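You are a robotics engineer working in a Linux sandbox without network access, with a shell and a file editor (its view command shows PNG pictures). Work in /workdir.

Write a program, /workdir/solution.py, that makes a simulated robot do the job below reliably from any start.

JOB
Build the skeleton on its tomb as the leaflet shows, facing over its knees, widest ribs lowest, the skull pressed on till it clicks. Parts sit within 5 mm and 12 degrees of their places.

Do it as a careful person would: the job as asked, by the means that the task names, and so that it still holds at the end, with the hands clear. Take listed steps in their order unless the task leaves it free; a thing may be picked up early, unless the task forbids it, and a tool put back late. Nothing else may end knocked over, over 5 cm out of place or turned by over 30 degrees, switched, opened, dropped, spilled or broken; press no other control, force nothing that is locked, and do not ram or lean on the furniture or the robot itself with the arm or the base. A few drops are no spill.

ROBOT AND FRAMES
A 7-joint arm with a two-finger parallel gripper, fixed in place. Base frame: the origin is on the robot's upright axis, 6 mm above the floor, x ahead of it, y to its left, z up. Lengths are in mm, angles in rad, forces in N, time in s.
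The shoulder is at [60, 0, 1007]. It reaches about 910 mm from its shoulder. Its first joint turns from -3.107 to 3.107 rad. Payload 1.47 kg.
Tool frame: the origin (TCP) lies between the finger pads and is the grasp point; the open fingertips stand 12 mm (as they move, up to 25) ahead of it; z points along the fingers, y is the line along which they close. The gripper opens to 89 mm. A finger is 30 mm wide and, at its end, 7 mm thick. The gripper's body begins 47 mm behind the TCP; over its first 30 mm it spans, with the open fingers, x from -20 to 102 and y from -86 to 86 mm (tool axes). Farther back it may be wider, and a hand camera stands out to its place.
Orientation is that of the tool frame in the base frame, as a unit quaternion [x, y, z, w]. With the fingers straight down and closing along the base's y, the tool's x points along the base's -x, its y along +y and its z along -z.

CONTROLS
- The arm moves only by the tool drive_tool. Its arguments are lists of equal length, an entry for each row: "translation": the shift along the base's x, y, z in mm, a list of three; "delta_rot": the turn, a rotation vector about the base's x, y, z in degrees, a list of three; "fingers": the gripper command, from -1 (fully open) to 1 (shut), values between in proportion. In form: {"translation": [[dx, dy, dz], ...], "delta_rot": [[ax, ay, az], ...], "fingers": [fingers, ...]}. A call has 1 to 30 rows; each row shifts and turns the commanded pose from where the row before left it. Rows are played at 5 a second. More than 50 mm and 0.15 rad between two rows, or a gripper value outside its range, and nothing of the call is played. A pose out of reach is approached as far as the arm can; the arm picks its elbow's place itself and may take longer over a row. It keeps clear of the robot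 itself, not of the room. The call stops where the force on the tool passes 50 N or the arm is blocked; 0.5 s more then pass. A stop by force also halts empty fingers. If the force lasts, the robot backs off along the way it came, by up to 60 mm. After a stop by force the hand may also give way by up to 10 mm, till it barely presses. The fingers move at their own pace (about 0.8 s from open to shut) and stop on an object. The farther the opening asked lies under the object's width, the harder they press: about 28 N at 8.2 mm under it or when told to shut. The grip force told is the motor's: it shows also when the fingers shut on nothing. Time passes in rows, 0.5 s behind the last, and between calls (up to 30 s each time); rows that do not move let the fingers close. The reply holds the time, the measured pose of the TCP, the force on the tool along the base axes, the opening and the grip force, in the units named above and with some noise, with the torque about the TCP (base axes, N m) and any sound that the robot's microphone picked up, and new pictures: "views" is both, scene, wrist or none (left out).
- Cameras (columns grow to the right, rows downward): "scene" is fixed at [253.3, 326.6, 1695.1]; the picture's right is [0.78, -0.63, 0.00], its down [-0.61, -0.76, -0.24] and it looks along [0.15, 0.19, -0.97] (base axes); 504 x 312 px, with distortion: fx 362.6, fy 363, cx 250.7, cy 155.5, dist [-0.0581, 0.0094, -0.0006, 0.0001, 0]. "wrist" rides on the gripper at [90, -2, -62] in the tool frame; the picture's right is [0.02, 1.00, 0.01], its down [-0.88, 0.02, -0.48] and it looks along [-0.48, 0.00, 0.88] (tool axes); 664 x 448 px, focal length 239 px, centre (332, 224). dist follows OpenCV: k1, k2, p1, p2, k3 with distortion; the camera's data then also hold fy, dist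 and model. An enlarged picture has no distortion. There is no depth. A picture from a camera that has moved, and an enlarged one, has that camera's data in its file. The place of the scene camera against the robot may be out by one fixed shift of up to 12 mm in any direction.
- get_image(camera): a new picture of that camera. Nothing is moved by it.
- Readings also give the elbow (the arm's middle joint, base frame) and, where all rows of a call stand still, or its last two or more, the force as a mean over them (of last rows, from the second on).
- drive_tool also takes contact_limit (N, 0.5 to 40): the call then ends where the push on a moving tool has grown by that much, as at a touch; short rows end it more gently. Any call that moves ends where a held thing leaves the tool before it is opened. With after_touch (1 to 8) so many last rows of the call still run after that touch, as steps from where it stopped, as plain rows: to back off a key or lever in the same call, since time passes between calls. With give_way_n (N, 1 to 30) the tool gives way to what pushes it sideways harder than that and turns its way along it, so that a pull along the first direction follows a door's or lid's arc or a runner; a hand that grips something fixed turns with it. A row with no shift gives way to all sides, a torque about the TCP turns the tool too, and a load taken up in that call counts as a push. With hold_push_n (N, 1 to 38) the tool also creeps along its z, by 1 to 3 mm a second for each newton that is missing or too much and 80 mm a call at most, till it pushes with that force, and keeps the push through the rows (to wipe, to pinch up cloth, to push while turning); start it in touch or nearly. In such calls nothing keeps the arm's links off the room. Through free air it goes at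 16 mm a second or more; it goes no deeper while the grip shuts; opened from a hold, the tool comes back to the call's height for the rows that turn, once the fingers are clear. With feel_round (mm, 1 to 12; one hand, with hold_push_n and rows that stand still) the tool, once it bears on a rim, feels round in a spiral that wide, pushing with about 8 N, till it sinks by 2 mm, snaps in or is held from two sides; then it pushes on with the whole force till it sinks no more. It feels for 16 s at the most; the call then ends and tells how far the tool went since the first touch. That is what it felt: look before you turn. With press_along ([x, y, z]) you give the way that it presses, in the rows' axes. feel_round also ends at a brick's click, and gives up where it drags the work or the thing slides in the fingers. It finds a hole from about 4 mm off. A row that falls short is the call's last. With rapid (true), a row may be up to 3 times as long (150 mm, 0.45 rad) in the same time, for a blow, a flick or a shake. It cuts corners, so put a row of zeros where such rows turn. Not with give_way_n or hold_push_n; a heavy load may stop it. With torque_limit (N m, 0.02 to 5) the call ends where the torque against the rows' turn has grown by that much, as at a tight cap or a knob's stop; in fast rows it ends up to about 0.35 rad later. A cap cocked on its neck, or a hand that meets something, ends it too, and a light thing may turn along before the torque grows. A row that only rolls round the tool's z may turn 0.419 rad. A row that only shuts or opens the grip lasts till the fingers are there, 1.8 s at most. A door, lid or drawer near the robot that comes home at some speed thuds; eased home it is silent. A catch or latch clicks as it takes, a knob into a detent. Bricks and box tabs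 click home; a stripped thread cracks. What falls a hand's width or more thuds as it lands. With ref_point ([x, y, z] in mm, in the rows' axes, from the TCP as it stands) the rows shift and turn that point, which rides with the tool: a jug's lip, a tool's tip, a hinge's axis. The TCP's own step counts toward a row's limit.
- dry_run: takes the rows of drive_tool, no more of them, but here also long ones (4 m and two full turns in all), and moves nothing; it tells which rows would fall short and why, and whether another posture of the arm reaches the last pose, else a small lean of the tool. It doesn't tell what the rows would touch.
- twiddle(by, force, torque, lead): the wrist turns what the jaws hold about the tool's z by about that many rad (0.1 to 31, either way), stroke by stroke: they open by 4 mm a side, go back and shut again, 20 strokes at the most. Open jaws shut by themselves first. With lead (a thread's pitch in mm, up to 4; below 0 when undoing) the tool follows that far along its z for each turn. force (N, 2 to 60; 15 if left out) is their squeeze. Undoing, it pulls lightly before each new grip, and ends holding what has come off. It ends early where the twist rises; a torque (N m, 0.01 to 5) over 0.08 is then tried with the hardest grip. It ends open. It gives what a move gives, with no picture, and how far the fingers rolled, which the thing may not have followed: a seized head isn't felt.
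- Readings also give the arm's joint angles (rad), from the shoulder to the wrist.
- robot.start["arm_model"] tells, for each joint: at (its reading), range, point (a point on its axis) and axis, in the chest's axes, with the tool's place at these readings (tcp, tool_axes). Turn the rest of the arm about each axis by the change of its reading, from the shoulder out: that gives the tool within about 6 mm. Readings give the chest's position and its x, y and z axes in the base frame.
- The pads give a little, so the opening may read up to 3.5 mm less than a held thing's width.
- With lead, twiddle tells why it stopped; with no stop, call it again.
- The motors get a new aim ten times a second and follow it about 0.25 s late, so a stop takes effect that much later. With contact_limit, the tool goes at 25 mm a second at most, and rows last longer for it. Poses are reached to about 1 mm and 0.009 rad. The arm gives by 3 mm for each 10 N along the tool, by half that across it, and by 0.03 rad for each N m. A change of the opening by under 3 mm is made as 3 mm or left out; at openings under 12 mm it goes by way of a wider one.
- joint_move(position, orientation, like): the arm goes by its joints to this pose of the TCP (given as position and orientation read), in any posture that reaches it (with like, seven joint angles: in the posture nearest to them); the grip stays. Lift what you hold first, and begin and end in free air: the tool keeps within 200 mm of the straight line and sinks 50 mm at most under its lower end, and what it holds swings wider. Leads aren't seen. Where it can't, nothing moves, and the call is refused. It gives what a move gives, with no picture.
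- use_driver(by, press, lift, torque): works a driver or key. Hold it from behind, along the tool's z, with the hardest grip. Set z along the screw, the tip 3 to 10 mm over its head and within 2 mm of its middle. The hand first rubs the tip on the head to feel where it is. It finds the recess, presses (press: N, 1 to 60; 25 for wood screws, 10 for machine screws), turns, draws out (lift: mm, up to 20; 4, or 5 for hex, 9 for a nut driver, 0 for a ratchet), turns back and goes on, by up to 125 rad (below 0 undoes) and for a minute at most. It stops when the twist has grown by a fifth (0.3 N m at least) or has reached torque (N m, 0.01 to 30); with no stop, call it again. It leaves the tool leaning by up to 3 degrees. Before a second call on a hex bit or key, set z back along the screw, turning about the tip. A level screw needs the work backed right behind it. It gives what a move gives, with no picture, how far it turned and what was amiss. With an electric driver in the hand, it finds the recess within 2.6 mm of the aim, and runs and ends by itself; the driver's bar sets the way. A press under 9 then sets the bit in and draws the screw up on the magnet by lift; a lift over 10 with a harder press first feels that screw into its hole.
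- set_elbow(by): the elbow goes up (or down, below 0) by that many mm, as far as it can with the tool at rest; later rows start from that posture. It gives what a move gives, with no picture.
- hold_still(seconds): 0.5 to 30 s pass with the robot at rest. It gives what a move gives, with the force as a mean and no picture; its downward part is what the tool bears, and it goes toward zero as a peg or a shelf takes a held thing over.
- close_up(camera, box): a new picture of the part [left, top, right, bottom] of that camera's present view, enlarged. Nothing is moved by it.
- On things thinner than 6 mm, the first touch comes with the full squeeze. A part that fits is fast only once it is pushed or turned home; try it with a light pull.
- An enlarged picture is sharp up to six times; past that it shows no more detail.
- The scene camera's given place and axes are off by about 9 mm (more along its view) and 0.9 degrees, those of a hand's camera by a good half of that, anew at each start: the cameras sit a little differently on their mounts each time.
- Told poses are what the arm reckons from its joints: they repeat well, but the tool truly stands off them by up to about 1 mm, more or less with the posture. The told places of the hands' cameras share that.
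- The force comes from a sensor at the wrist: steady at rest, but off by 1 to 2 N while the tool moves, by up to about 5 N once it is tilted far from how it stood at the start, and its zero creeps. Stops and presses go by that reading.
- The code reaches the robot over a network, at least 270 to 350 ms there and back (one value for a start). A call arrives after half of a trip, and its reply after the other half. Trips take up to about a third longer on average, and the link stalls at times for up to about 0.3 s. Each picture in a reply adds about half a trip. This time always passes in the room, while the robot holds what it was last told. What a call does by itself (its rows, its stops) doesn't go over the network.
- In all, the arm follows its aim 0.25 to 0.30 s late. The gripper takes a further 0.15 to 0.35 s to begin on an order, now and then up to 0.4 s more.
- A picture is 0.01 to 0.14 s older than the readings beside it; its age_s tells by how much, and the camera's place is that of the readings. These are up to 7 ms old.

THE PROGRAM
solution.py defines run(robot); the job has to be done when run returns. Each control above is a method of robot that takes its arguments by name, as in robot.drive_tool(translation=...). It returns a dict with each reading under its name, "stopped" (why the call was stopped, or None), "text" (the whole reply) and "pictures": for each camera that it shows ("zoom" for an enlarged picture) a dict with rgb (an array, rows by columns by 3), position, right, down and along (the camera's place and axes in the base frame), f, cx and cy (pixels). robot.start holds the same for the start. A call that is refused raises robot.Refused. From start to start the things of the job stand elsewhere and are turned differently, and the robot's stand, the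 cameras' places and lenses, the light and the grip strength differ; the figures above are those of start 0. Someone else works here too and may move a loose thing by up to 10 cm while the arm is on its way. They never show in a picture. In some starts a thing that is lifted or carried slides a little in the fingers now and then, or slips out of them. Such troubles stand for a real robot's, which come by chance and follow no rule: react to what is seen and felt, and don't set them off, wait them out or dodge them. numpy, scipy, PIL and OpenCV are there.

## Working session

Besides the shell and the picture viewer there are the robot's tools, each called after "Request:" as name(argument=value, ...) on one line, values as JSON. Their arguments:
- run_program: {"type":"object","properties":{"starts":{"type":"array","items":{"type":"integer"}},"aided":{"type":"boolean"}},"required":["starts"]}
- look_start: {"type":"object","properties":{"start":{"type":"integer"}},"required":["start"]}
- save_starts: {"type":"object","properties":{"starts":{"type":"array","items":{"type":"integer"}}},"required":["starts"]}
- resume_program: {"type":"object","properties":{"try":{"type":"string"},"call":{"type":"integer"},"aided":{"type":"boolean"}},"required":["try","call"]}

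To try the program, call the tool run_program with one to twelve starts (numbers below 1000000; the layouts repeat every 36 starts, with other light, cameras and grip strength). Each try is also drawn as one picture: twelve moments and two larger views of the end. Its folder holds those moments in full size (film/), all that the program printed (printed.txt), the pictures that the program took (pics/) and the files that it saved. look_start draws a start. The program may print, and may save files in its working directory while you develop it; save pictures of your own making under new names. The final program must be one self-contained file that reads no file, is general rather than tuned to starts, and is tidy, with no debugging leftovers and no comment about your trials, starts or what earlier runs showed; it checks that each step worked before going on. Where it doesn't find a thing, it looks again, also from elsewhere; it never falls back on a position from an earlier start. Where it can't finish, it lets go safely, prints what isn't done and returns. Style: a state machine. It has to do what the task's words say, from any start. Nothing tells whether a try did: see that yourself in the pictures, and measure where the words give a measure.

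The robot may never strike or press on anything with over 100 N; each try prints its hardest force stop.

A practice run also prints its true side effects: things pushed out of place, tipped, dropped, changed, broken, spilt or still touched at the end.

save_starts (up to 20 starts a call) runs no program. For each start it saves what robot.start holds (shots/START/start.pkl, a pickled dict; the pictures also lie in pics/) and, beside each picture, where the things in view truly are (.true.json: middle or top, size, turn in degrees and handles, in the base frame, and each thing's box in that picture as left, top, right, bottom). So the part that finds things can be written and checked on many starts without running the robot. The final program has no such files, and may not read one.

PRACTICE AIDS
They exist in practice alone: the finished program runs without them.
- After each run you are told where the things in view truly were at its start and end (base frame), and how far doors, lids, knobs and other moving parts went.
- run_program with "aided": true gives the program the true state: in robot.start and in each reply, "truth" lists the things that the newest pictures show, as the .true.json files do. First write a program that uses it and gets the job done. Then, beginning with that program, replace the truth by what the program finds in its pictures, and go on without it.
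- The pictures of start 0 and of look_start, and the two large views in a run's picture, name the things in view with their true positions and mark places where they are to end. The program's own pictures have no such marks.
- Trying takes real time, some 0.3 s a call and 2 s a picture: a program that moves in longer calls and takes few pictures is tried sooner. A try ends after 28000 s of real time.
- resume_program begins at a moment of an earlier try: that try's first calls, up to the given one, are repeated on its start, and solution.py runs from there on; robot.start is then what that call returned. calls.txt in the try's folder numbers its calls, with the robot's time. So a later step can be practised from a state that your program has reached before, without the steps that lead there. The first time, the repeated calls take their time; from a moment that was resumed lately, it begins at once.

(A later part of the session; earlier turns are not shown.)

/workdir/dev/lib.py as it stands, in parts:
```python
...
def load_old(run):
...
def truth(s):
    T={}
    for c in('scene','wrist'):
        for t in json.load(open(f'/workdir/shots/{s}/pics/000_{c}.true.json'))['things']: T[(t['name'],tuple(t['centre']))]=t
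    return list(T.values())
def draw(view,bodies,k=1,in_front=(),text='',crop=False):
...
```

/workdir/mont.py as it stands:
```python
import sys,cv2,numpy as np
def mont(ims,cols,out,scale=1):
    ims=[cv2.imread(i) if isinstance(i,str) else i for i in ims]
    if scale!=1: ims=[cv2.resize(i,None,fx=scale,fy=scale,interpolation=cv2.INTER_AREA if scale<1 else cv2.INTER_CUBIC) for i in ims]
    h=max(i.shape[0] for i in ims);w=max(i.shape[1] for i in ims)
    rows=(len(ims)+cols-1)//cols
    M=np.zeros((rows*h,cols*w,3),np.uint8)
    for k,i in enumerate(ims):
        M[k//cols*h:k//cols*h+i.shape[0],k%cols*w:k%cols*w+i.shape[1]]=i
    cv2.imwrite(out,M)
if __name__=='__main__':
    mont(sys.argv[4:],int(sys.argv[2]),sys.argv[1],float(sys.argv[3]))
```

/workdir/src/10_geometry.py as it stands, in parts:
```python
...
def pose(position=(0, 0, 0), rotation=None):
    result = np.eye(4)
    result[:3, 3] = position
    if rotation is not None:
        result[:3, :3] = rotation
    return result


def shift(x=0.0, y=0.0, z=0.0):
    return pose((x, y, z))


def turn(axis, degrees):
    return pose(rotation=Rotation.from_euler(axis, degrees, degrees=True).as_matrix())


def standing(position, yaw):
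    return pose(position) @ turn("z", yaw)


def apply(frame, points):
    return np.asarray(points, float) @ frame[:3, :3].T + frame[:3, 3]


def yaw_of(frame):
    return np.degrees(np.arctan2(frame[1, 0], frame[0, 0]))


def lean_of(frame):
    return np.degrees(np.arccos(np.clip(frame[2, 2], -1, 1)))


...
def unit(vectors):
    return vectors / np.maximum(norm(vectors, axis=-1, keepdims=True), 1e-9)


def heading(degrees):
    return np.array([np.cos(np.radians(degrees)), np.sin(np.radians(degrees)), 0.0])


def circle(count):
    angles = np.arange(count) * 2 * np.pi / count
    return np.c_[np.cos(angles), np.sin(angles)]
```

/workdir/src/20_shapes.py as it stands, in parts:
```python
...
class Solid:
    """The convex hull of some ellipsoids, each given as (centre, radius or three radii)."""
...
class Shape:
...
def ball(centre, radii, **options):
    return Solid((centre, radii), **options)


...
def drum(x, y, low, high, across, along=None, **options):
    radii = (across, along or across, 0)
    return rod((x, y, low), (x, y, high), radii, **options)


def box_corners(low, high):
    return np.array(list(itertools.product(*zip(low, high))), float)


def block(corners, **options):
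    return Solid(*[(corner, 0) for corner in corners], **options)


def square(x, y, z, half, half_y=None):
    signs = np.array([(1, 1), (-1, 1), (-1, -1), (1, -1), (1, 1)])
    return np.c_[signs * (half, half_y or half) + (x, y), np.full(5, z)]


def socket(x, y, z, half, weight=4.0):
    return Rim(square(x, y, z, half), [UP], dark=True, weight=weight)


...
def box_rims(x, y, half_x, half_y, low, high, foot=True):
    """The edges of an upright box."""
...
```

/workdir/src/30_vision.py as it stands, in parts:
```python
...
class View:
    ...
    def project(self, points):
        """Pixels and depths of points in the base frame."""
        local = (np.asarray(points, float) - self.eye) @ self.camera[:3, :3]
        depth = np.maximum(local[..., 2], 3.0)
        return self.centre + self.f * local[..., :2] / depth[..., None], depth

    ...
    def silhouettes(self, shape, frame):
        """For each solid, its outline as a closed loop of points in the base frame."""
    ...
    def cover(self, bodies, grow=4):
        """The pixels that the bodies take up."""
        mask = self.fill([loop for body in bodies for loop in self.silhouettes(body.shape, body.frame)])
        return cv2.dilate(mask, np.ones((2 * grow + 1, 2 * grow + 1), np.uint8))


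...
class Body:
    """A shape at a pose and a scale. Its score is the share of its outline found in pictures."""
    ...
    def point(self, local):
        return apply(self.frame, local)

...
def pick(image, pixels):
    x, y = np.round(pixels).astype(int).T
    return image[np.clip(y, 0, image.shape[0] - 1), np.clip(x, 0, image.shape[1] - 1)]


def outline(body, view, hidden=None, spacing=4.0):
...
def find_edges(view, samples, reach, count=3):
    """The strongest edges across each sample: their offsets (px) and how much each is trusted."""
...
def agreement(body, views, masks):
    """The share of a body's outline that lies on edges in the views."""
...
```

View /workdir/tmp/m.png

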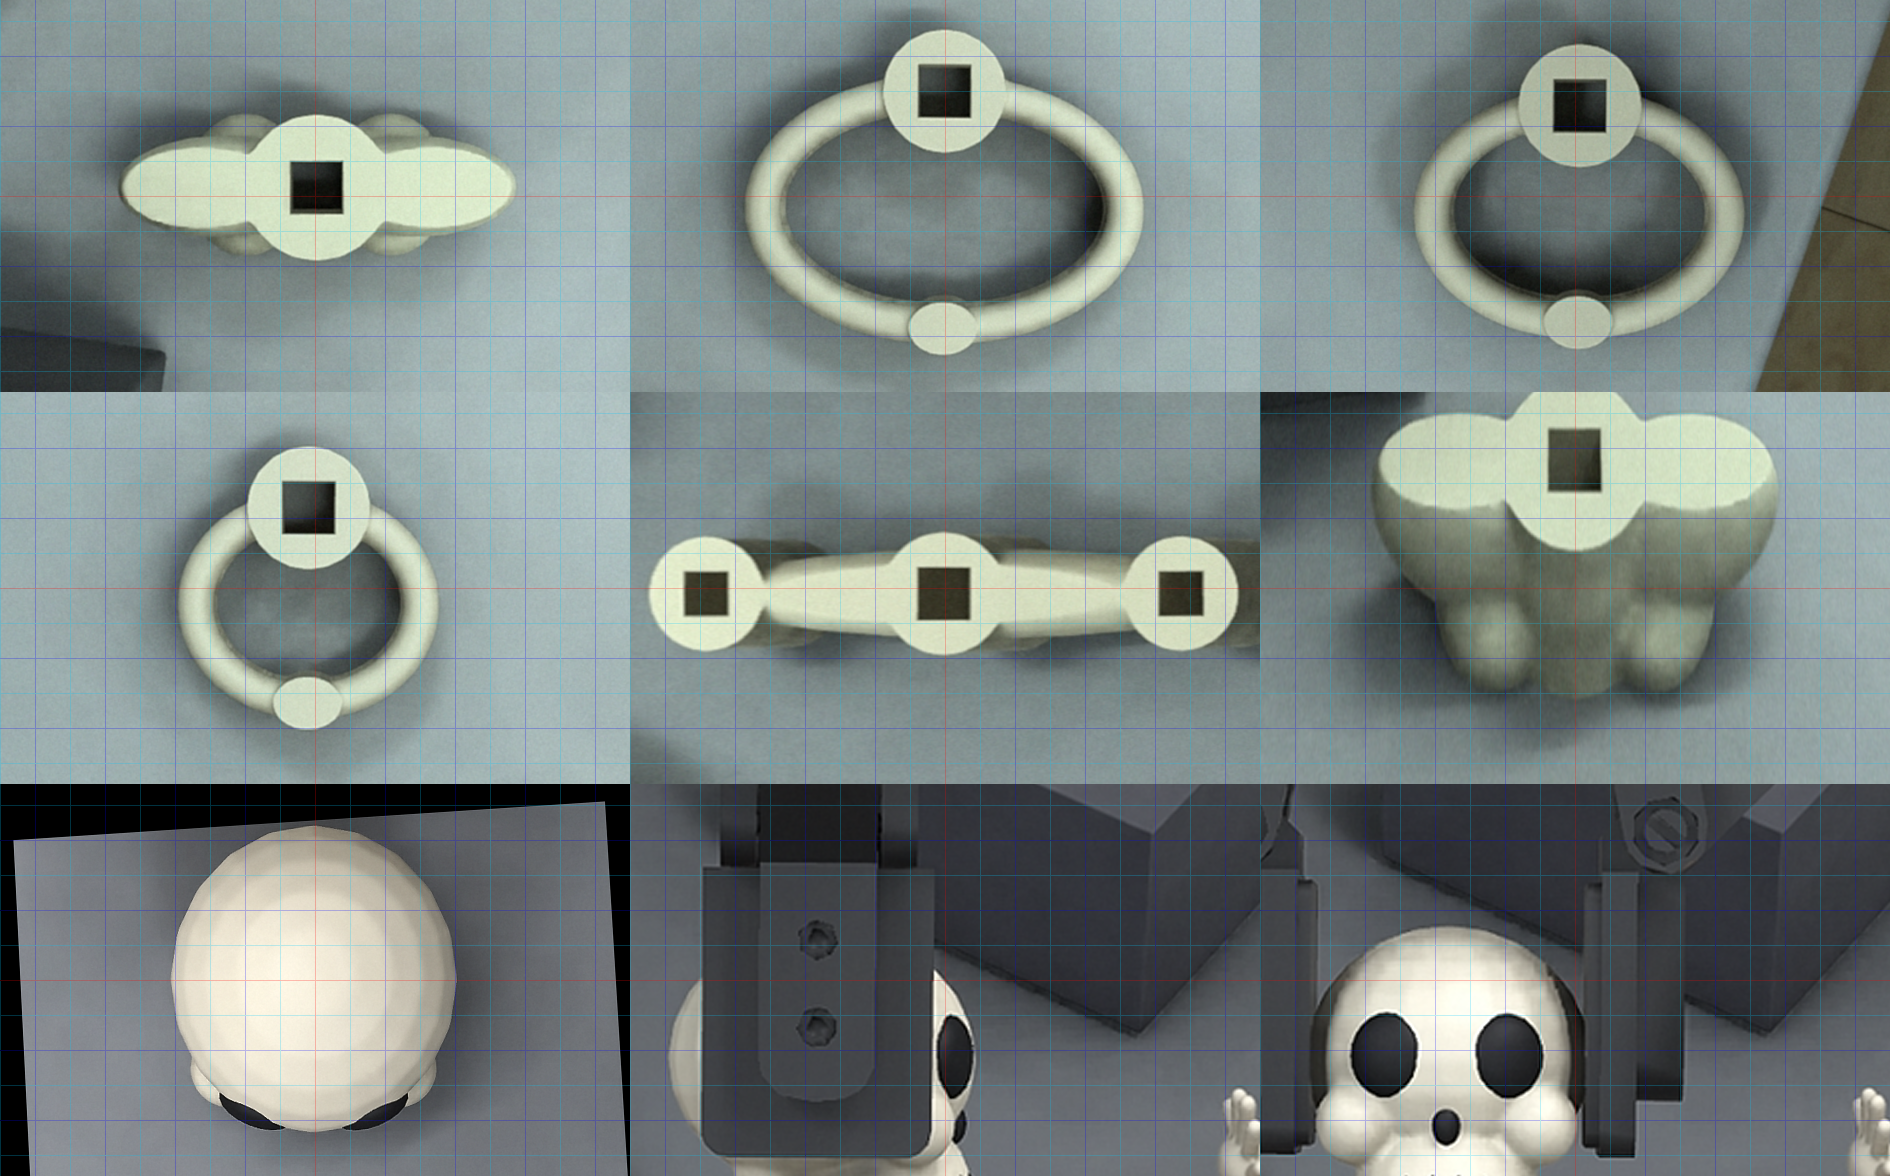

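View /workdir/tmp/m2.png

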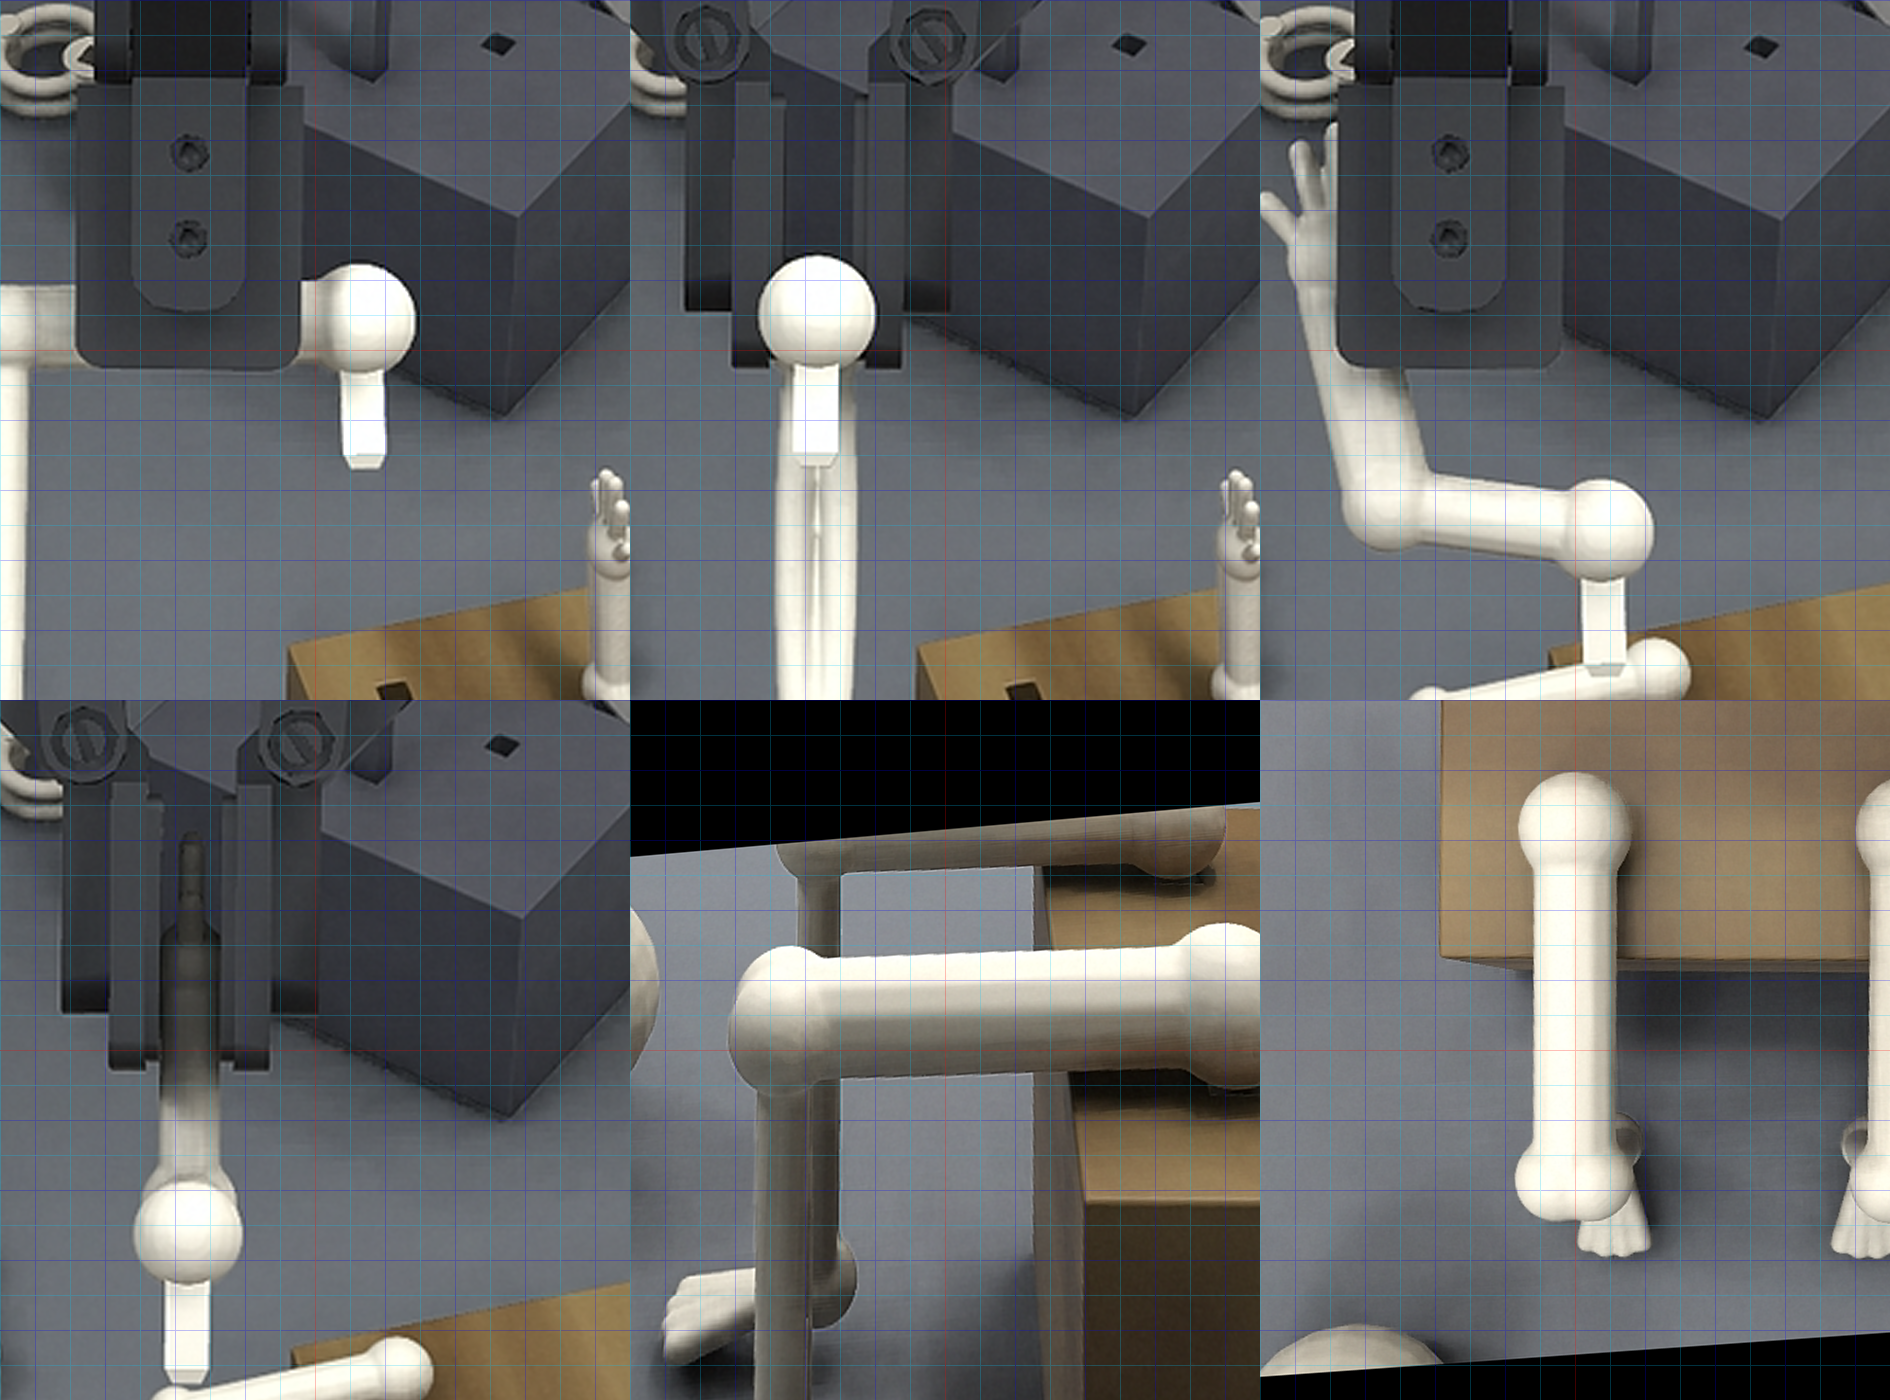

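```bash
cd /workdir/dev; cat > mfit.py <<'E'
from lib import *
def lines_of(body,view):
    loops=view.silhouettes(body.shape,body.frame)+[body.point(r.points) for r in body.shape.rims]
    return [view.project(l)[0] for l in loops]
def signed(lines,pts,line):
    out=np.zeros(len(pts))
    for k in np.unique(line):
        m=line==k;L=lines[k];a=L[:-1];d=np.diff(L,axis=0);ok=norm(d,axis=1)>.3
        if not ok.any(): continue
        a=a[ok];d=d[ok]
        w=pts[m][:,None]-a;t=np.clip((w*d).sum(2)/((d*d).sum(1)+1e-12),0,1);e=w-t[...,None]*d;j=(e*e).sum(2).argmin(1)
        n=unit(d[j])[:,::-1]*(-1,1);out[m]=(w[np.arange(len(j)),j]*n).sum(1)
    return out
def model_fit(build,P,groups,fixed=(),windows=(2,1.2,.7,.5,.4),sig=1.5,tag=''):
    "groups: dict(pose,scale,views,spread(7),front)"
    keys=[k for k in P if k not in fixed];P0=dict(P);P=dict(P)
    for g in groups: g.setdefault('state',np.zeros(7));g['masks']=[v.cover(g['front']) if g.get('front') else None for v in g['views']]
    def body(shape,g,d=0):
        x=g['state']+d
        return Body(shape,pose(g['pose'][:3,3]+x[:3],Rotation.from_rotvec(x[3:6],degrees=True).as_matrix()@g['pose'][:3,:3]),g['scale']*(1+x[6]))
    for win in windows:
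        sh=build(**P);shs=[build(**{**P,k:P[k]+.05}) for k in keys];Js=[];rs=[];ws=[]
        n=len(keys)+7*len(groups)
        for gi,g in enumerate(groups):
            for v,mk in zip(g['views'],g['masks']):
                s=outline(body(sh,g),v,mk)
                if len(s.pixels)<5: continue
                gr=s.depth/v.f;o,t=find_edges(v,s,max(3,int(win/np.median(gr))))
                b=t/(1+(o*gr[:,None]/(win*.5))**2)**2;j=b.argmax(1);o=o[np.arange(len(j)),j];t=t[np.arange(len(j)),j]
                J=np.zeros((len(o),n));f=lambda B:signed(lines_of(B,v),s.pixels,s.line)*gr
                r0=f(body(sh,g))
                for k,s2 in enumerate(shs): J[:,k]=-(f(body(s2,g))-r0)/.05
                for k in range(7):
                    if g['spread'][k]>0: e=.05 if k<6 else .001;J[:,len(keys)+7*gi+k]=-(f(body(sh,g,np.eye(7)[k]*e))-r0)/e
                Js.append(J);rs.append(o*gr);ws.append(t*s.weight/(.1+gr)**2)
        J=np.vstack(Js);r=np.concatenate(rs);w0=np.concatenate(ws)
        S=np.r_[[sig]*len(keys),np.concatenate([np.maximum(g['spread'],1e-6) for g in groups])];x0=np.r_[[P[k]-P0[k] for k in keys],np.concatenate([g['state'] for g in groups])]
        d=np.zeros(n)
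        for it in range(6):
            w=w0/(1+((r-J@d)/(win*(.6-.07*it)))**2)**2
            d=np.linalg.solve((J.T*w)@J+np.diag(1/S**2+np.r_[[20]*len(keys),[0]*(n-len(keys))]),(J.T*w)@r-x0/S**2)
        for k,x in zip(keys,d): P[k]+=x
        for gi,g in enumerate(groups): g['state']=g['state']+d[len(keys)+7*gi:][:7]
    print(tag,'med',round(np.median(np.abs(r-J@d)[w0>0]),3),', '.join(f'{k}={v:.2f}' for k,v in P.items()))
    sh=build(**P);B=[body(sh,g) for g in groups]
    for g,b in zip(groups,B): print('   ',b.position,round(yaw_of(b.pose),2),round(lean_of(b.pose),2),round(b.scale,4),[round(agreement(b,[v],[m]),2) for v,m in zip(g['views'],g['masks'])])
    return P,B
def peg(hw,ln,ch,tp):
    return block(np.r_[square(0,0,2,hw)[:4],square(0,0,ch-ln,hw)[:4],square(0,0,-ln,tp)[:4]])
def m_tomb(hx,hy,h,py,pw,ph,ch,tw,sx,sy,sw):
    rims=box_rims(0,0,hx,hy,0,h)+[socket(s*sx,sy,h,sw) for s in(1,-1)]+[Rim(square(0,py,ph,tw),[UP],weight=3)]
    lo,mid,top=square(0,py,h,pw),square(0,py,ph-ch,pw),square(0,py,ph,tw)
    for k in range(4): rims+=[Rim(np.array([lo[k],mid[k]]),[heading(90*k),heading(90*k+90)]),Rim(np.array([mid[k],top[k]]),[unit(heading(90*k)+.4*UP),unit(heading(90*k+90)+.4*UP)])]
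    return Shape([block(box_corners((-hx,-hy,0),(hx,hy,h)),traced=False)],rims)
P_tomb=dict(hx=60,hy=40,h=70,py=15,pw=3.6,ph=179,ch=4,tw=1.8,sx=21,sy=-14,sw=3.25)
def m_rib(h,hw,hr,a,b,cy,r,z1,z2,ky,ka,kb):
    S=[drum(0,0,0,h,hr),drum(0,ky,0,h,ka,kb)]
    pts=circle(20)*(a,b)+(0,cy)
    for z in(z1,z2): S+=[rod((*p,z),(*q,z),r) for p,q in zip(pts,np.roll(pts,1,0))]
    return Shape(S,[socket(0,0,h,hw),arc(0,0,h,hr)])
def m_vert(h,hw,r,rt,t):
    return Shape([Solid(((0,0,z),(rt,rt,0)),((0,0,z+s*t),(r,r,0)),((0,0,z+s*t*2),(rt,rt,0))) for z,s in((0,1),(h,-1))]+[drum(0,0,0,h,8)],[socket(0,0,h,hw),arc(0,0,h,rt)])
def m_pelvis(h,hw,hr,lr,wx,wa,wb,mx,mz,ma,mb,lx,bx,bz,ba,bb,bc):
    S=[Solid(((0,0,0),(lr,lr,0)),((0,0,h),(hr,hr,0)))]
    for s in(1,-1): S+=[Solid(((s*wx,0,h),(wa,wb,0)),((s*mx,0,mz),(ma,mb,4)),((s*lx,0,8),(8,5,2))),ball((s*bx,0,bz),(ba,bb,bc))]
    return Shape(S,[socket(0,0,h,hw),arc(0,0,h,hr,35,145),arc(0,0,h,hr,215,325)])
def m_sh(h,hw,hr,ex,er,ew,r0,r1,v0,v1):
    S=[drum(0,0,0,h,hr)];R=[socket(0,0,h,hw),arc(0,0,h,hr,40,140),arc(0,0,h,hr,220,320)]
    for s in(1,-1): S+=[drum(s*ex,0,0,h,er),rod((s*6,0,h/2),(s*28,0,h/2),(1,r0,v0),(1,r1,v1))];R+=[socket(s*ex,0,h,ew),arc(s*ex,0,h,er,90-90*s-150,90-90*s+150)]
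    return Shape(S,R)
def oval(x,y,z,a,b,yaw,pitch,w):
    T=shift(x,y,z)@turn('z',yaw)@turn('x',90+pitch)
    c=circle(24);c=np.r_[c,c[:1]]
    return Rim(apply(T,np.c_[c*(a,b),np.zeros(25)]),[T[:3,2]],dark=True,weight=w)
def m_skull(hw,a,b,c,cy,cz,kx,ky,kz,ka,kb,kc,jy,jz,ja,jb,jc,j0,j1,ny,nr,ex,ey,ez,ea,eb,eyaw,ep,oy,oz,oa,ob,op):
    S=[ball((0,cy,cz),(a,b,c)),Solid(((0,jy,jz),(ja,jb,jc)),((0,jy,0),(j0,j1,0))),drum(0,ny,0,14,nr)];R=[oval(0,oy,oz,oa,ob,0,op*5,1),Rim(square(0,0,0,hw)[::-1],[-UP],dark=True,weight=4)]
    for s in(1,-1): S.append(ball((s*kx,ky,kz),(ka,kb,kc)));R.append(oval(s*ex,ey,ez,ea,eb,s*eyaw*5,ep*5,1.5))
    return Shape(S,R)
P_skull=dict(hw=3.75,a=20.2,b=21.7,c=18.5,cy=0,cz=27.6,kx=13.2,ky=-13,kz=17,ka=5,kb=5,kc=5,jy=-9,jz=7,ja=12.3,jb=11.5,jc=6.5,j0=10,j1=9,ny=0,nr=12,ex=9,ey=-19,ez=27.5,ea=5.2,eb=6.1,eyaw=5.4,ep=0,oy=-19,oz=17.5,oa=2,ob=2.6,op=3)
def m_leg(hw,ln,ch,tp,hz,hr,tr,ky,kz,kx,kr,sx,sm,s2,sr,az,ar,fy,fz,fx,fr,f0,f1):
    S=[peg(hw,ln,ch,tp),ball((0,0,hz),hr),rod((0,0,hz),(0,ky+2,kz),tr),ball((0,ky,az),ar),Solid(((0,ky-2,f0),(f1,2.5,2.5)),((fx,fy,fz),fr),((-fx,fy,fz),fr)),rod((kx,ky,kz),(-kx,ky,kz),kr)]
    S.append(Solid(*[((s*x,ky,z),sr) for s in(1,-1) for x,z in((sx,kz),(sm,-25),(s2,az))]))
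    return Shape(S)
P_leg=dict(hw=3.1,ln=14,ch=2,tp=2.3,hz=7.3,hr=8.1,tr=6,ky=-51,kz=7.3,kx=2.6,kr=5.7,sx=2.5,sm=3,s2=1.5,sr=2.9,az=-57,ar=4.6,fy=-74.5,fz=-61.5,fx=4.5,fr=2.2,f0=-59,f1=3)
def m_arm(hw,ln,ch,tp,hz,hr,ur,ex,ez,ey,er,fa,fb,wx,wz,wa,wb,px,pz,pa,pb,pc,fl,tl,fr,f0,df,dt):
    S=[peg(hw,ln,ch,tp),ball((0,0,hz),hr),rod((0,0,hz),(ex,0,ez),ur),rod((ex,ey,ez),(ex,-ey,ez),er),rod((ex,0,ez+1),(wx,0,wz),(fa,fb,3),(wa,wb,3)),ball((px,0,pz),(pa,pb,pc))]
    for a,l in((-dt,tl),(-df,fl),(0,fl),(df,fl),(dt,tl)):
        a=np.radians((a+f0)*5);S.append(rod((px,0,pz),(px+l*np.sin(a),0,pz+l*np.cos(a)),fr,traced=False))
    return Shape(S)
P_arm=dict(hw=3.1,ln=14,ch=2,tp=2.3,hz=7,hr=7.4,ur=4.9,ex=31,ez=10,ey=1.8,er=5.4,fa=6.3,fb=4.3,wx=38,wz=42,wa=5.2,wb=4.3,px=39,pz=48,pa=7,pb=4.4,pc=6.5,fl=16.5,tl=11,fr=1.6,f0=0,df=3.5,dt=9)
E
cat > m2.py <<'E'
from mfit import *
V=load_old('007_start4');T={t['name']:t for t in truth(4)};ims=[]
FLAT=[5,5,.01,0,0,5,0];s=1.047
def G(t,off,vs,**k): return [dict(pose=standing([*t['centre'][:2],731.7],t['yaw'])@shift(0,off*s,0),scale=s,views=[V[i] for i in vs],spread=FLAT)]
def run(m,P,g,tag,fixed=(),show=(0,1)):
    for x in g: x['pose']=fit(Body(m(**P),x['pose'],x['scale']),x['views'],x['spread'],3).pose
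    P,B=model_fit(m,P,g,fixed,tag=tag)
    for i in show: ims.append(draw(g[0]['views'][i],B[:1],1.3,crop=True))
for n,a,b,off,vs in(('wide',25.7,16.7,14.5,[11,12,13,14]),('middle',20.7,15,13,[15,16,17,18]),('narrow',15.8,13.5,11.4,[19,20,21,22])):
    run(m_rib,dict(h=14,hw=3.75,hr=8.75,a=a,b=b,cy=-b,r=2.9,z1=3,z2=11,ky=-2*b-.5,ka=4.9,kb=3.8),G(T[n+' rib ring'],off,vs),n,show=[2])
run(m_pelvis,dict(h=20,hw=3.75,hr=10.4,lr=9,wx=17,wa=10.7,wb=5.8,mx=16.5,mz=15,ma=11.5,mb=7,lx=14,bx=11,bz=4.5,ba=6.5,bb=10.8,bc=4.5),G(T['pelvis'],0,[6,7,9]),'pel',show=[0,1,2])
run(m_sh,dict(h=13,hw=3.75,hr=8.75,ex=34,er=8.2,ew=3.25,r0=6,r1=5,v0=7,v1=6),G(T['shoulder bone'],0,[23,24,25]),'sh')
run(m_vert,dict(h=11,hw=3.75,r=10.4,rt=9.6,t=1.7),G(dict(centre=[668,336],yaw=-43),0,[10]),'vert',['h'],show=[0])
mont(ims,3,'/workdir/tmp/m.png')
g=[]
for st in (0,1,2):
    W=load_old(f'010_start{st}');t=[t for t in truth(st) if 'tomb' in t['name']][0]
    x=dict(pose=standing([*t['centre'][:2],t['foot_top_z'][0]],t['yaw']),scale=t['size'][2]/179,views=W[:17],spread=[3,3,3,0,0,3,.02])
    b=fit(Body(m_tomb(**P_tomb),x['pose'],x['scale']),x['views'],x['spread'],4);x['pose']=b.pose;x['scale']=b.scale;g.append(x);print(t)
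P,B=model_fit(m_tomb,P_tomb,g,['hx'],windows=(4,3,2,1.5,1,1),tag='tomb')
E
time python3 m2.py
```

```text
wide med 0.134 h=14.41, hw=3.77, hr=8.74, a=26.32, b=17.00, cy=-16.94, r=2.58, z1=3.65, z2=11.07, ky=-33.89, ka=4.72, kb=3.70
    [372.4  310.35 731.71] 131.45 0.0 1.047 [np.float64(0.87), np.float64(0.85), np.float64(0.24), np.float64(0.95)]
middle med 0.101 h=14.03, hw=3.75, hr=8.75, a=21.33, b=15.55, cy=-15.37, r=2.54, z1=3.16, z2=10.99, ky=-30.88, ka=4.85, kb=3.75
    [450.   208.68 731.7 ] -120.43 0.0 1.047 [np.float64(0.64), np.float64(0.9), np.float64(0.97), np.float64(0.92)]
narrow med 0.116 h=14.13, hw=3.77, hr=8.74, a=16.26, b=14.06, cy=-13.96, r=2.52, z1=2.84, z2=10.76, ky=-27.94, ka=4.68, kb=3.67
    [262.72 490.72 731.7 ] 106.05 0.0 1.047 [np.float64(0.91), np.float64(0.91), np.float64(0.76), np.float64(0.68)]
pel med 0.119 h=20.08, hw=3.75, hr=10.39, lr=10.17, wx=16.75, wa=11.01, wb=5.73, mx=16.18, mz=14.61, ma=11.27, mb=7.24, lx=14.04, bx=11.37, bz=4.42, ba=7.74, bb=10.73, bc=4.51
    [429.12 384.04 731.7 ] 145.2 0.0 1.047 [np.float64(0.92), np.float64(0.83), np.float64(0.6)]
sh med 0.103 h=12.82, hw=3.76, hr=8.74, ex=33.92, er=8.16, ew=3.16, r0=7.05, r1=5.01, v0=8.22, v1=6.40
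    [473.08 294.42 731.69] -48.95 0.0 1.047 [np.float64(0.77), np.float64(0.98), np.float64(0.92)]
vert med 0.031 h=11.00, hw=3.78, r=10.26, rt=9.20, t=1.46
    [667.19 335.89 731.7 ] -42.73 0.0 1.047 [np.float64(0.91)]
{'name': 'stone tomb', 'centre': [404.0, 500.0, 820.0], 'size': [116.0, 77.0, 172.0], 'yaw': -55.0, 'tilt': 0, 'foot_top_z': [734.0, 906.0], 'box': [525, 105, 664, 209]}
{'name': 'stone tomb', 'centre': [257.0, 416.0, 831.0], 'size': [129.0, 86.0, 192.0], 'yaw': -26.0, 'tilt': 0, 'foot_top_z': [735.0, 928.0], 'box': [305, 106, 403, 223]}
{'name': 'stone tomb', 'centre': [643.0, 305.0, 822.0], 'size': [124.0, 83.0, 184.0], 'yaw': 115.0, 'tilt': 0, 'foot_top_z': [730.0, 914.0], 'box': [280, 300, 339, 385]}
tomb med 0.174 hx=60.00, hy=39.95, h=69.10, py=14.21, pw=3.50, ph=178.36, ch=3.80, tw=1.80, sx=21.08, sy=-14.03, sw=3.29
    [404.39 500.15 733.83] -54.77 0.0 0.961 [np.float64(0.93), np.float64(0.97), np.float64(0.95), np.float64(0.9), np.float64(0.87), np.float64(0.98), np.float64(0.91), np.float64(0.93), np.float64(0.96), np.float64(0.06), np.float64(0.87), np.float64(0.87), np.float64(0.89), np.float64(0.92), np.float64(0.93), np.float64(0.96), np.float64(0.85)]
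    [256.58 415.26 736.11] -25.58 0.0 1.0744 [np.float64(0.87), 0.0, np.float64(0.81), 0.0, np.float64(0.89), np.float64(0.95), np.float64(0.89), np.float64(0.92), np.float64(0.86), np.float64(0.88), np.float64(0.92), 0.0, np.float64(0.87), np.float64(0.91), np.float64(0.87), np.float64(0.88), np.float64(0.91)]
    [643.59 305.11 730.09] 115.0 0.0 1.0312 [np.float64(0.81), np.float64(0.77), np.float64(0.87), np.float64(0.89), np.float64(0.88), np.float64(0.92), np.float64(0.83), np.float64(0.74), np.float64(0.75), 0.0, np.float64(0.92), 0.0, np.float64(0.8), np.float64(0.78), np.float64(0.79), 0.0, np.float64(0.87)]
real	0m19.988s
user	0m22.788s
sys	0m0.773s
```

View /workdir/tmp/m.png

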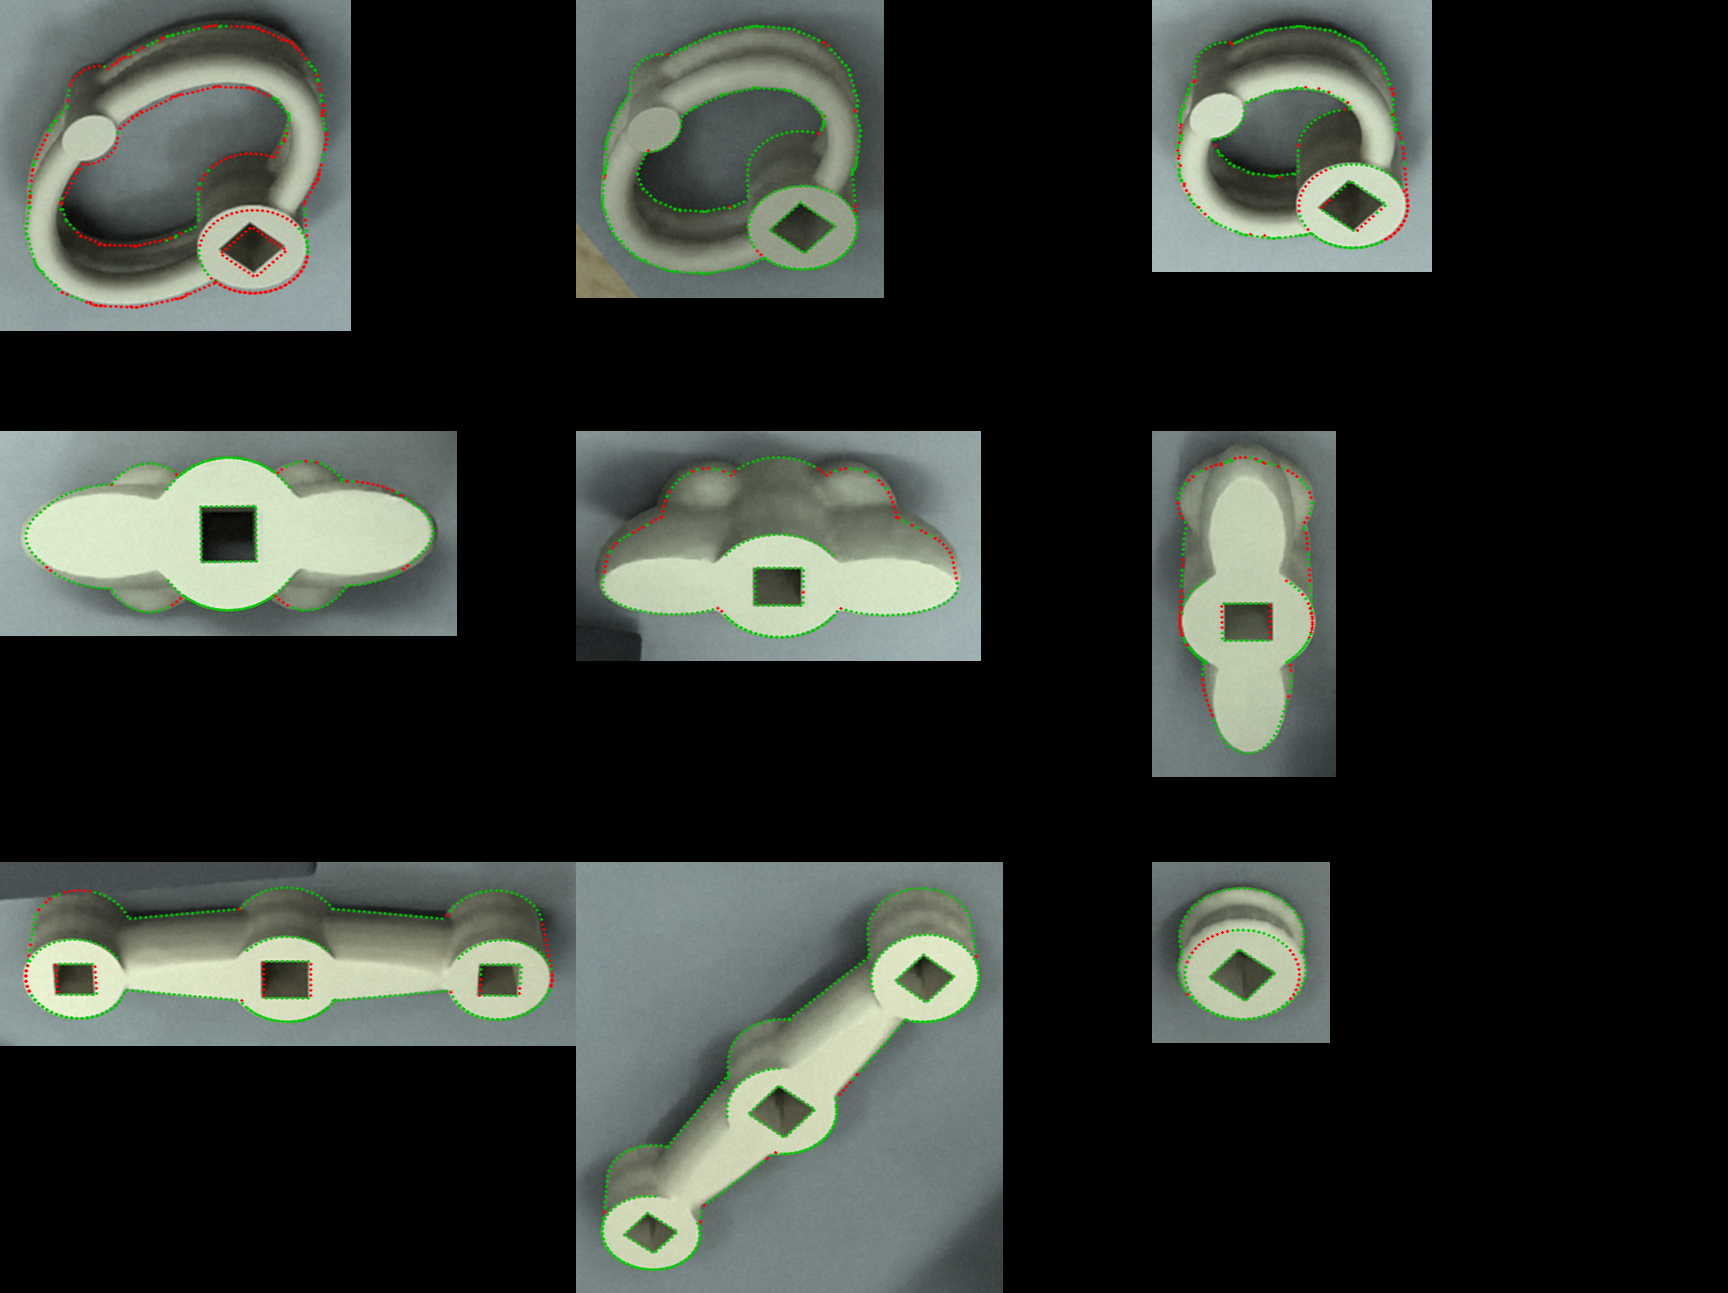

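```bash
cd /workdir/dev; python3 - <<'E'
s=open('mfit.py').read()
s=s.replace("n=len(keys)+7*len(groups)\n","allv=[v for g in groups for v in g['views']];n0=len(keys)+7*len(groups);n=n0+3*len(allv);vi=-1\n")
s=s.replace("                s=outline(body(sh,g),v,mk)\n","                vi+=1;s=outline(body(sh,g),v,mk)\n")
s=s.replace("                Js.append(J);","                J[:,n0+3*vi:n0+3*vi+3]=J[:,len(keys)+7*gi:][:,:3]\n                Js.append(J);")
s=s.replace("for g in groups])];x0=","for g in groups]),[.3]*(n-n0)];x0=").replace("np.concatenate([g['state'] for g in groups])]","np.concatenate([g['state'] for g in groups]),np.concatenate([v.off for v in allv])]")
s=s.replace("        for k,x in zip(keys,d): P[k]+=x\n","        for k,x in zip(keys,d): P[k]+=x\n        for vi,v in enumerate(allv): e=d[n0+3*vi:][:3];v.off=v.off+e;v.camera=pose(-e)@v.camera\n")
s=s.replace("    for g in groups: g.setdefault(","    import copy\n    for g in groups:\n        g['views']=[copy.copy(v) for v in g['views']]\n        for v in g['views']: v.off=np.zeros(3)\n    for g in groups: g.setdefault(")
s=s.replace("[round(agreement(b,[v],[m]),2) for v,m in zip(g['views'],g['masks'])]","np.array([agreement(b,[v],[m]) for v,m in zip(g['views'],g['masks'])])")
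s+='''
def slide(body,view,rng=40):
    "coarse image-plane search"
    s=outline(body,view);g=cv2.GaussianBlur(view.colours,(0,0),1.5)
    gx,gy=cv2.Sobel(g,-1,1,0)/8,cv2.Sobel(g,-1,0,1)/8;best=(-1,)
    r=int(rng*view.f/s.depth.mean())
    for dx in range(-r,r+1,2):
        for dy in range(-r,r+1,2):
            p=s.pixels+(dx,dy);v=np.minimum(norm(pick(gx,p)*s.normals[:,:1]+pick(gy,p)*s.normals[:,1:],axis=1),20)@s.weight
            if v>best[0]: best=(v,dx,dy)
    return view.camera[:3,:2]@best[1:]*s.depth.mean()/view.f
'''
open('mfit.py','w').write(s)
E
cat > m3.py <<'E'
from mfit import *
V=load_old('009_start5');ims=[]
def m_holder(hx,hy,h): return Shape([block(box_corners((-hx,-hy,0),(hx,hy,h)),traced=False)],box_rims(0,0,hx,hy,0,h))
P_tomb.update(py=14,pw=3.5,ch=3.8,sw=3.2)
tb=fit(Body(m_tomb(**P_tomb),standing([510,379,740],101),1),V[:8],[3,3,3,0,0,3,.02],4);print(tb.position,tb.scale,tb.score)
S=1.0
P,B=model_fit(m_holder,dict(hx=45,hy=62.5,h=70),[dict(pose=standing([306,510,740],-38),scale=S,views=V[:8]+V[16:26],spread=[3,3,3,0,0,3,0])],windows=(3,2,1,.7,.5),tag='holder');H=B[0]
F=[5,5,5,3,3,3,0]
def side(i,body,grip,op):
    v=V[i];v.opening=op;b=body.at(v.tool@inv(grip)@body.pose);d=slide(b,v,24);v.camera=pose(-d)@v.camera
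    b=fit(b,[v],[2,2,2,3,3,3,0],2)
    return dict(pose=b.pose,scale=S,views=[v],spread=[4,4,4,2,2,2,0.0])
def inhand(i,body,grip,op):
    v=V[i];v.opening=op;b=fit(body.at(v.tool@inv(grip)@body.pose),[v],[1,1,1,2,2,2,0],2)
    return dict(pose=b.pose,scale=S,views=[v],spread=[.5,.5,.5,1,1,1,0.0])
for m,P,org,tl,vs,hs,ss,gi,op in((m_leg,P_leg,[(-23.3,-44),(23.3,-44)],turn('x',2.5),range(16,21),28,(29,30,31),27,11),(m_arm,P_arm,[(-27,45),(-27,0)],turn('y',2.5),range(21,26),34,(35,36,37),33,9.7)):
    g=[]
    for o in org:
        b=Body(m(**P),H.pose@shift(*o,70)@tl,S)
        for k in range(2): b=fit(b,[V[i] for i in vs],F,5)
        g.append(dict(pose=b.pose,scale=S,views=[V[i] for i in vs],spread=F))
    g+=[inhand(hs,b,V[gi].tool,op)]+[side(i,b,V[gi].tool,op) for i in ss]
    P,B=model_fit(m,P,g,['ln'],windows=(2,1.5,1.2,1,.7,.5,.5,.4))
    for b in B[:2]: r=inv(H.pose)@b.pose;print(r[:3,3],Rotation.from_matrix(r[:3,:3]).as_rotvec(degrees=True))
    ims+=[draw(g[0]['views'][k],B[:2],1,crop=True) for k in(1,3)]+[draw(g[k]['views'][0],[B[k]],1.5,crop=True) for k in(2,3)]
b=fit(Body(m_skull(**P_skull),standing([161,437,740],-74),S),V[8:16],[3,3,0,0,0,3,0],3)
g=[dict(pose=b.pose,scale=S,views=V[8:16],spread=[3,3,.5,0,0,3,0])];grip=pose([161.3,437.4,777.7],V[38].tool[:3,:3])
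g+=[inhand(38,b,grip,40.5)]+[side(i,b,grip,40.5) for i in (39,40,41,42)]
P,B=model_fit(m_skull,P_skull,g,windows=(2,1.5,1.2,1,.7,.5,.5,.4))
ims+=[draw(g[0]['views'][k],B[:1],1,crop=True) for k in(3,4)]+[draw(g[k]['views'][0],[B[k]],z,crop=True) for k,z in((1,1),(5,2.5))]
mont(ims,4,'/workdir/tmp/m.png',.9)
E
time python3 m3.py
```

```text
[509.53 377.98 740.75] 0.9964439103727476 0.854705576765701
holder med 0.066 hx=44.82, hy=62.35, h=69.43
    [305.71 509.2  741.01] -38.41 0.0 1.0 [0.93 0.85 0.77 0.74 0.77 0.94 0.83 0.95 0.86 0.82 0.83 0.8  0.65 1.   0.78 0.85 0.77 0.8 ]
 med 0.039 hw=3.05, ln=14.00, ch=2.09, tp=1.43, hz=8.73, hr=8.09, tr=5.90, ky=-49.92, kz=6.71, kx=2.42, kr=6.08, sx=2.28, sm=3.37, s2=2.33, sr=2.89, az=-57.93, ar=5.69, fy=-71.04, fz=-63.48, fx=6.32, fr=0.69, f0=-59.04, f1=3.00
    [259.47 489.24 809.66] -38.43 0.31 1.0 [0.9  0.57 0.82 0.77 0.87]
    [297.08 459.41 809.75] -38.43 0.29 1.0 [0.92 0.84 0.56 0.86 0.82]
    [296.59 460.83 974.91] -38.28 0.16 1.0 [1.]
    [  58.94  538.27 1139.31] -26.14 44.48 1.0 [0.78]
    [  32.8   524.54 1160.03] 67.66 51.2 1.0 [0.75]
    [  63.44  509.63 1125.19] -112.74 44.61 1.0 [0.92]
[-23.84 -44.36  68.65] [-0.31  0.06 -0.02]
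[ 24.17 -44.37  68.74] [-0.27  0.11 -0.02]
 med 0.035 hw=3.01, ln=14.00, ch=2.06, tp=2.43, hz=7.40, hr=7.58, ur=5.06, ex=30.25, ez=11.02, ey=0.02, er=6.87, fa=6.89, fb=4.55, wx=37.91, wz=42.67, wa=6.77, wb=4.60, px=37.69, pz=45.81, pa=7.69, pb=5.42, pc=7.07, fl=16.50, tl=11.00, fr=1.60, f0=0.00, df=3.50, dt=9.00
    [313.62 559.83 810.56] -38.47 0.74 1.0 [1.   0.97 0.89 0.75 0.84]
    [286.28 525.3  810.63] -38.47 0.73 1.0 [0.96 0.98 0.88 0.8  0.83]
    [285.42 526.72 947.78] -37.74 0.51 1.0 [0.9]
    [  39.33  543.   1119.05] -111.53 39.75 1.0 [0.67]
    [  17.32  529.68 1134.95] -23.99 44.52 1.0 [0.96]
    [  44.83  516.52 1104.77] 156.25 43.65 1.0 [0.97]
[-25.25  44.59  69.54] [-0.09  0.73 -0.07]
[-25.23   0.55  69.61] [-0.12  0.72 -0.06]
 med 0.048 hw=3.88, a=20.30, b=21.74, c=19.00, cy=-0.39, cz=26.99, kx=12.42, ky=-13.37, kz=18.07, ka=5.97, kb=5.92, kc=6.04, jy=-8.77, jz=6.22, ja=13.47, jb=12.35, jc=6.59, j0=11.56, j1=11.50, ny=2.50, nr=9.46, ex=8.74, ey=-19.11, ez=27.69, ea=5.33, eb=5.78, eyaw=5.33, ep=-0.97, oy=-20.10, oz=17.58, oa=1.87, ob=2.63, op=2.22
    [161.19 437.04 740.69] -74.03 0.0 1.0 [0.91 0.99 0.98 0.77 0.89 0.98 1.   0.88]
    [159.91 437.08 963.76] -74.02 0.27 1.0 [0.94]
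    [  22.77  526.77 1116.46] 157.45 45.84 1.0 [0.87]
    [  24.96  525.18 1114.01] -112.81 44.61 1.0 [0.91]
    [  25.8   525.4  1113.42] 67.02 44.2 1.0 [0.91]
    [  20.55  528.23 1125.54] 67.16 87.38 1.0 [0.78]
real	0m22.649s
user	0m25.767s
sys	0m0.274s
```

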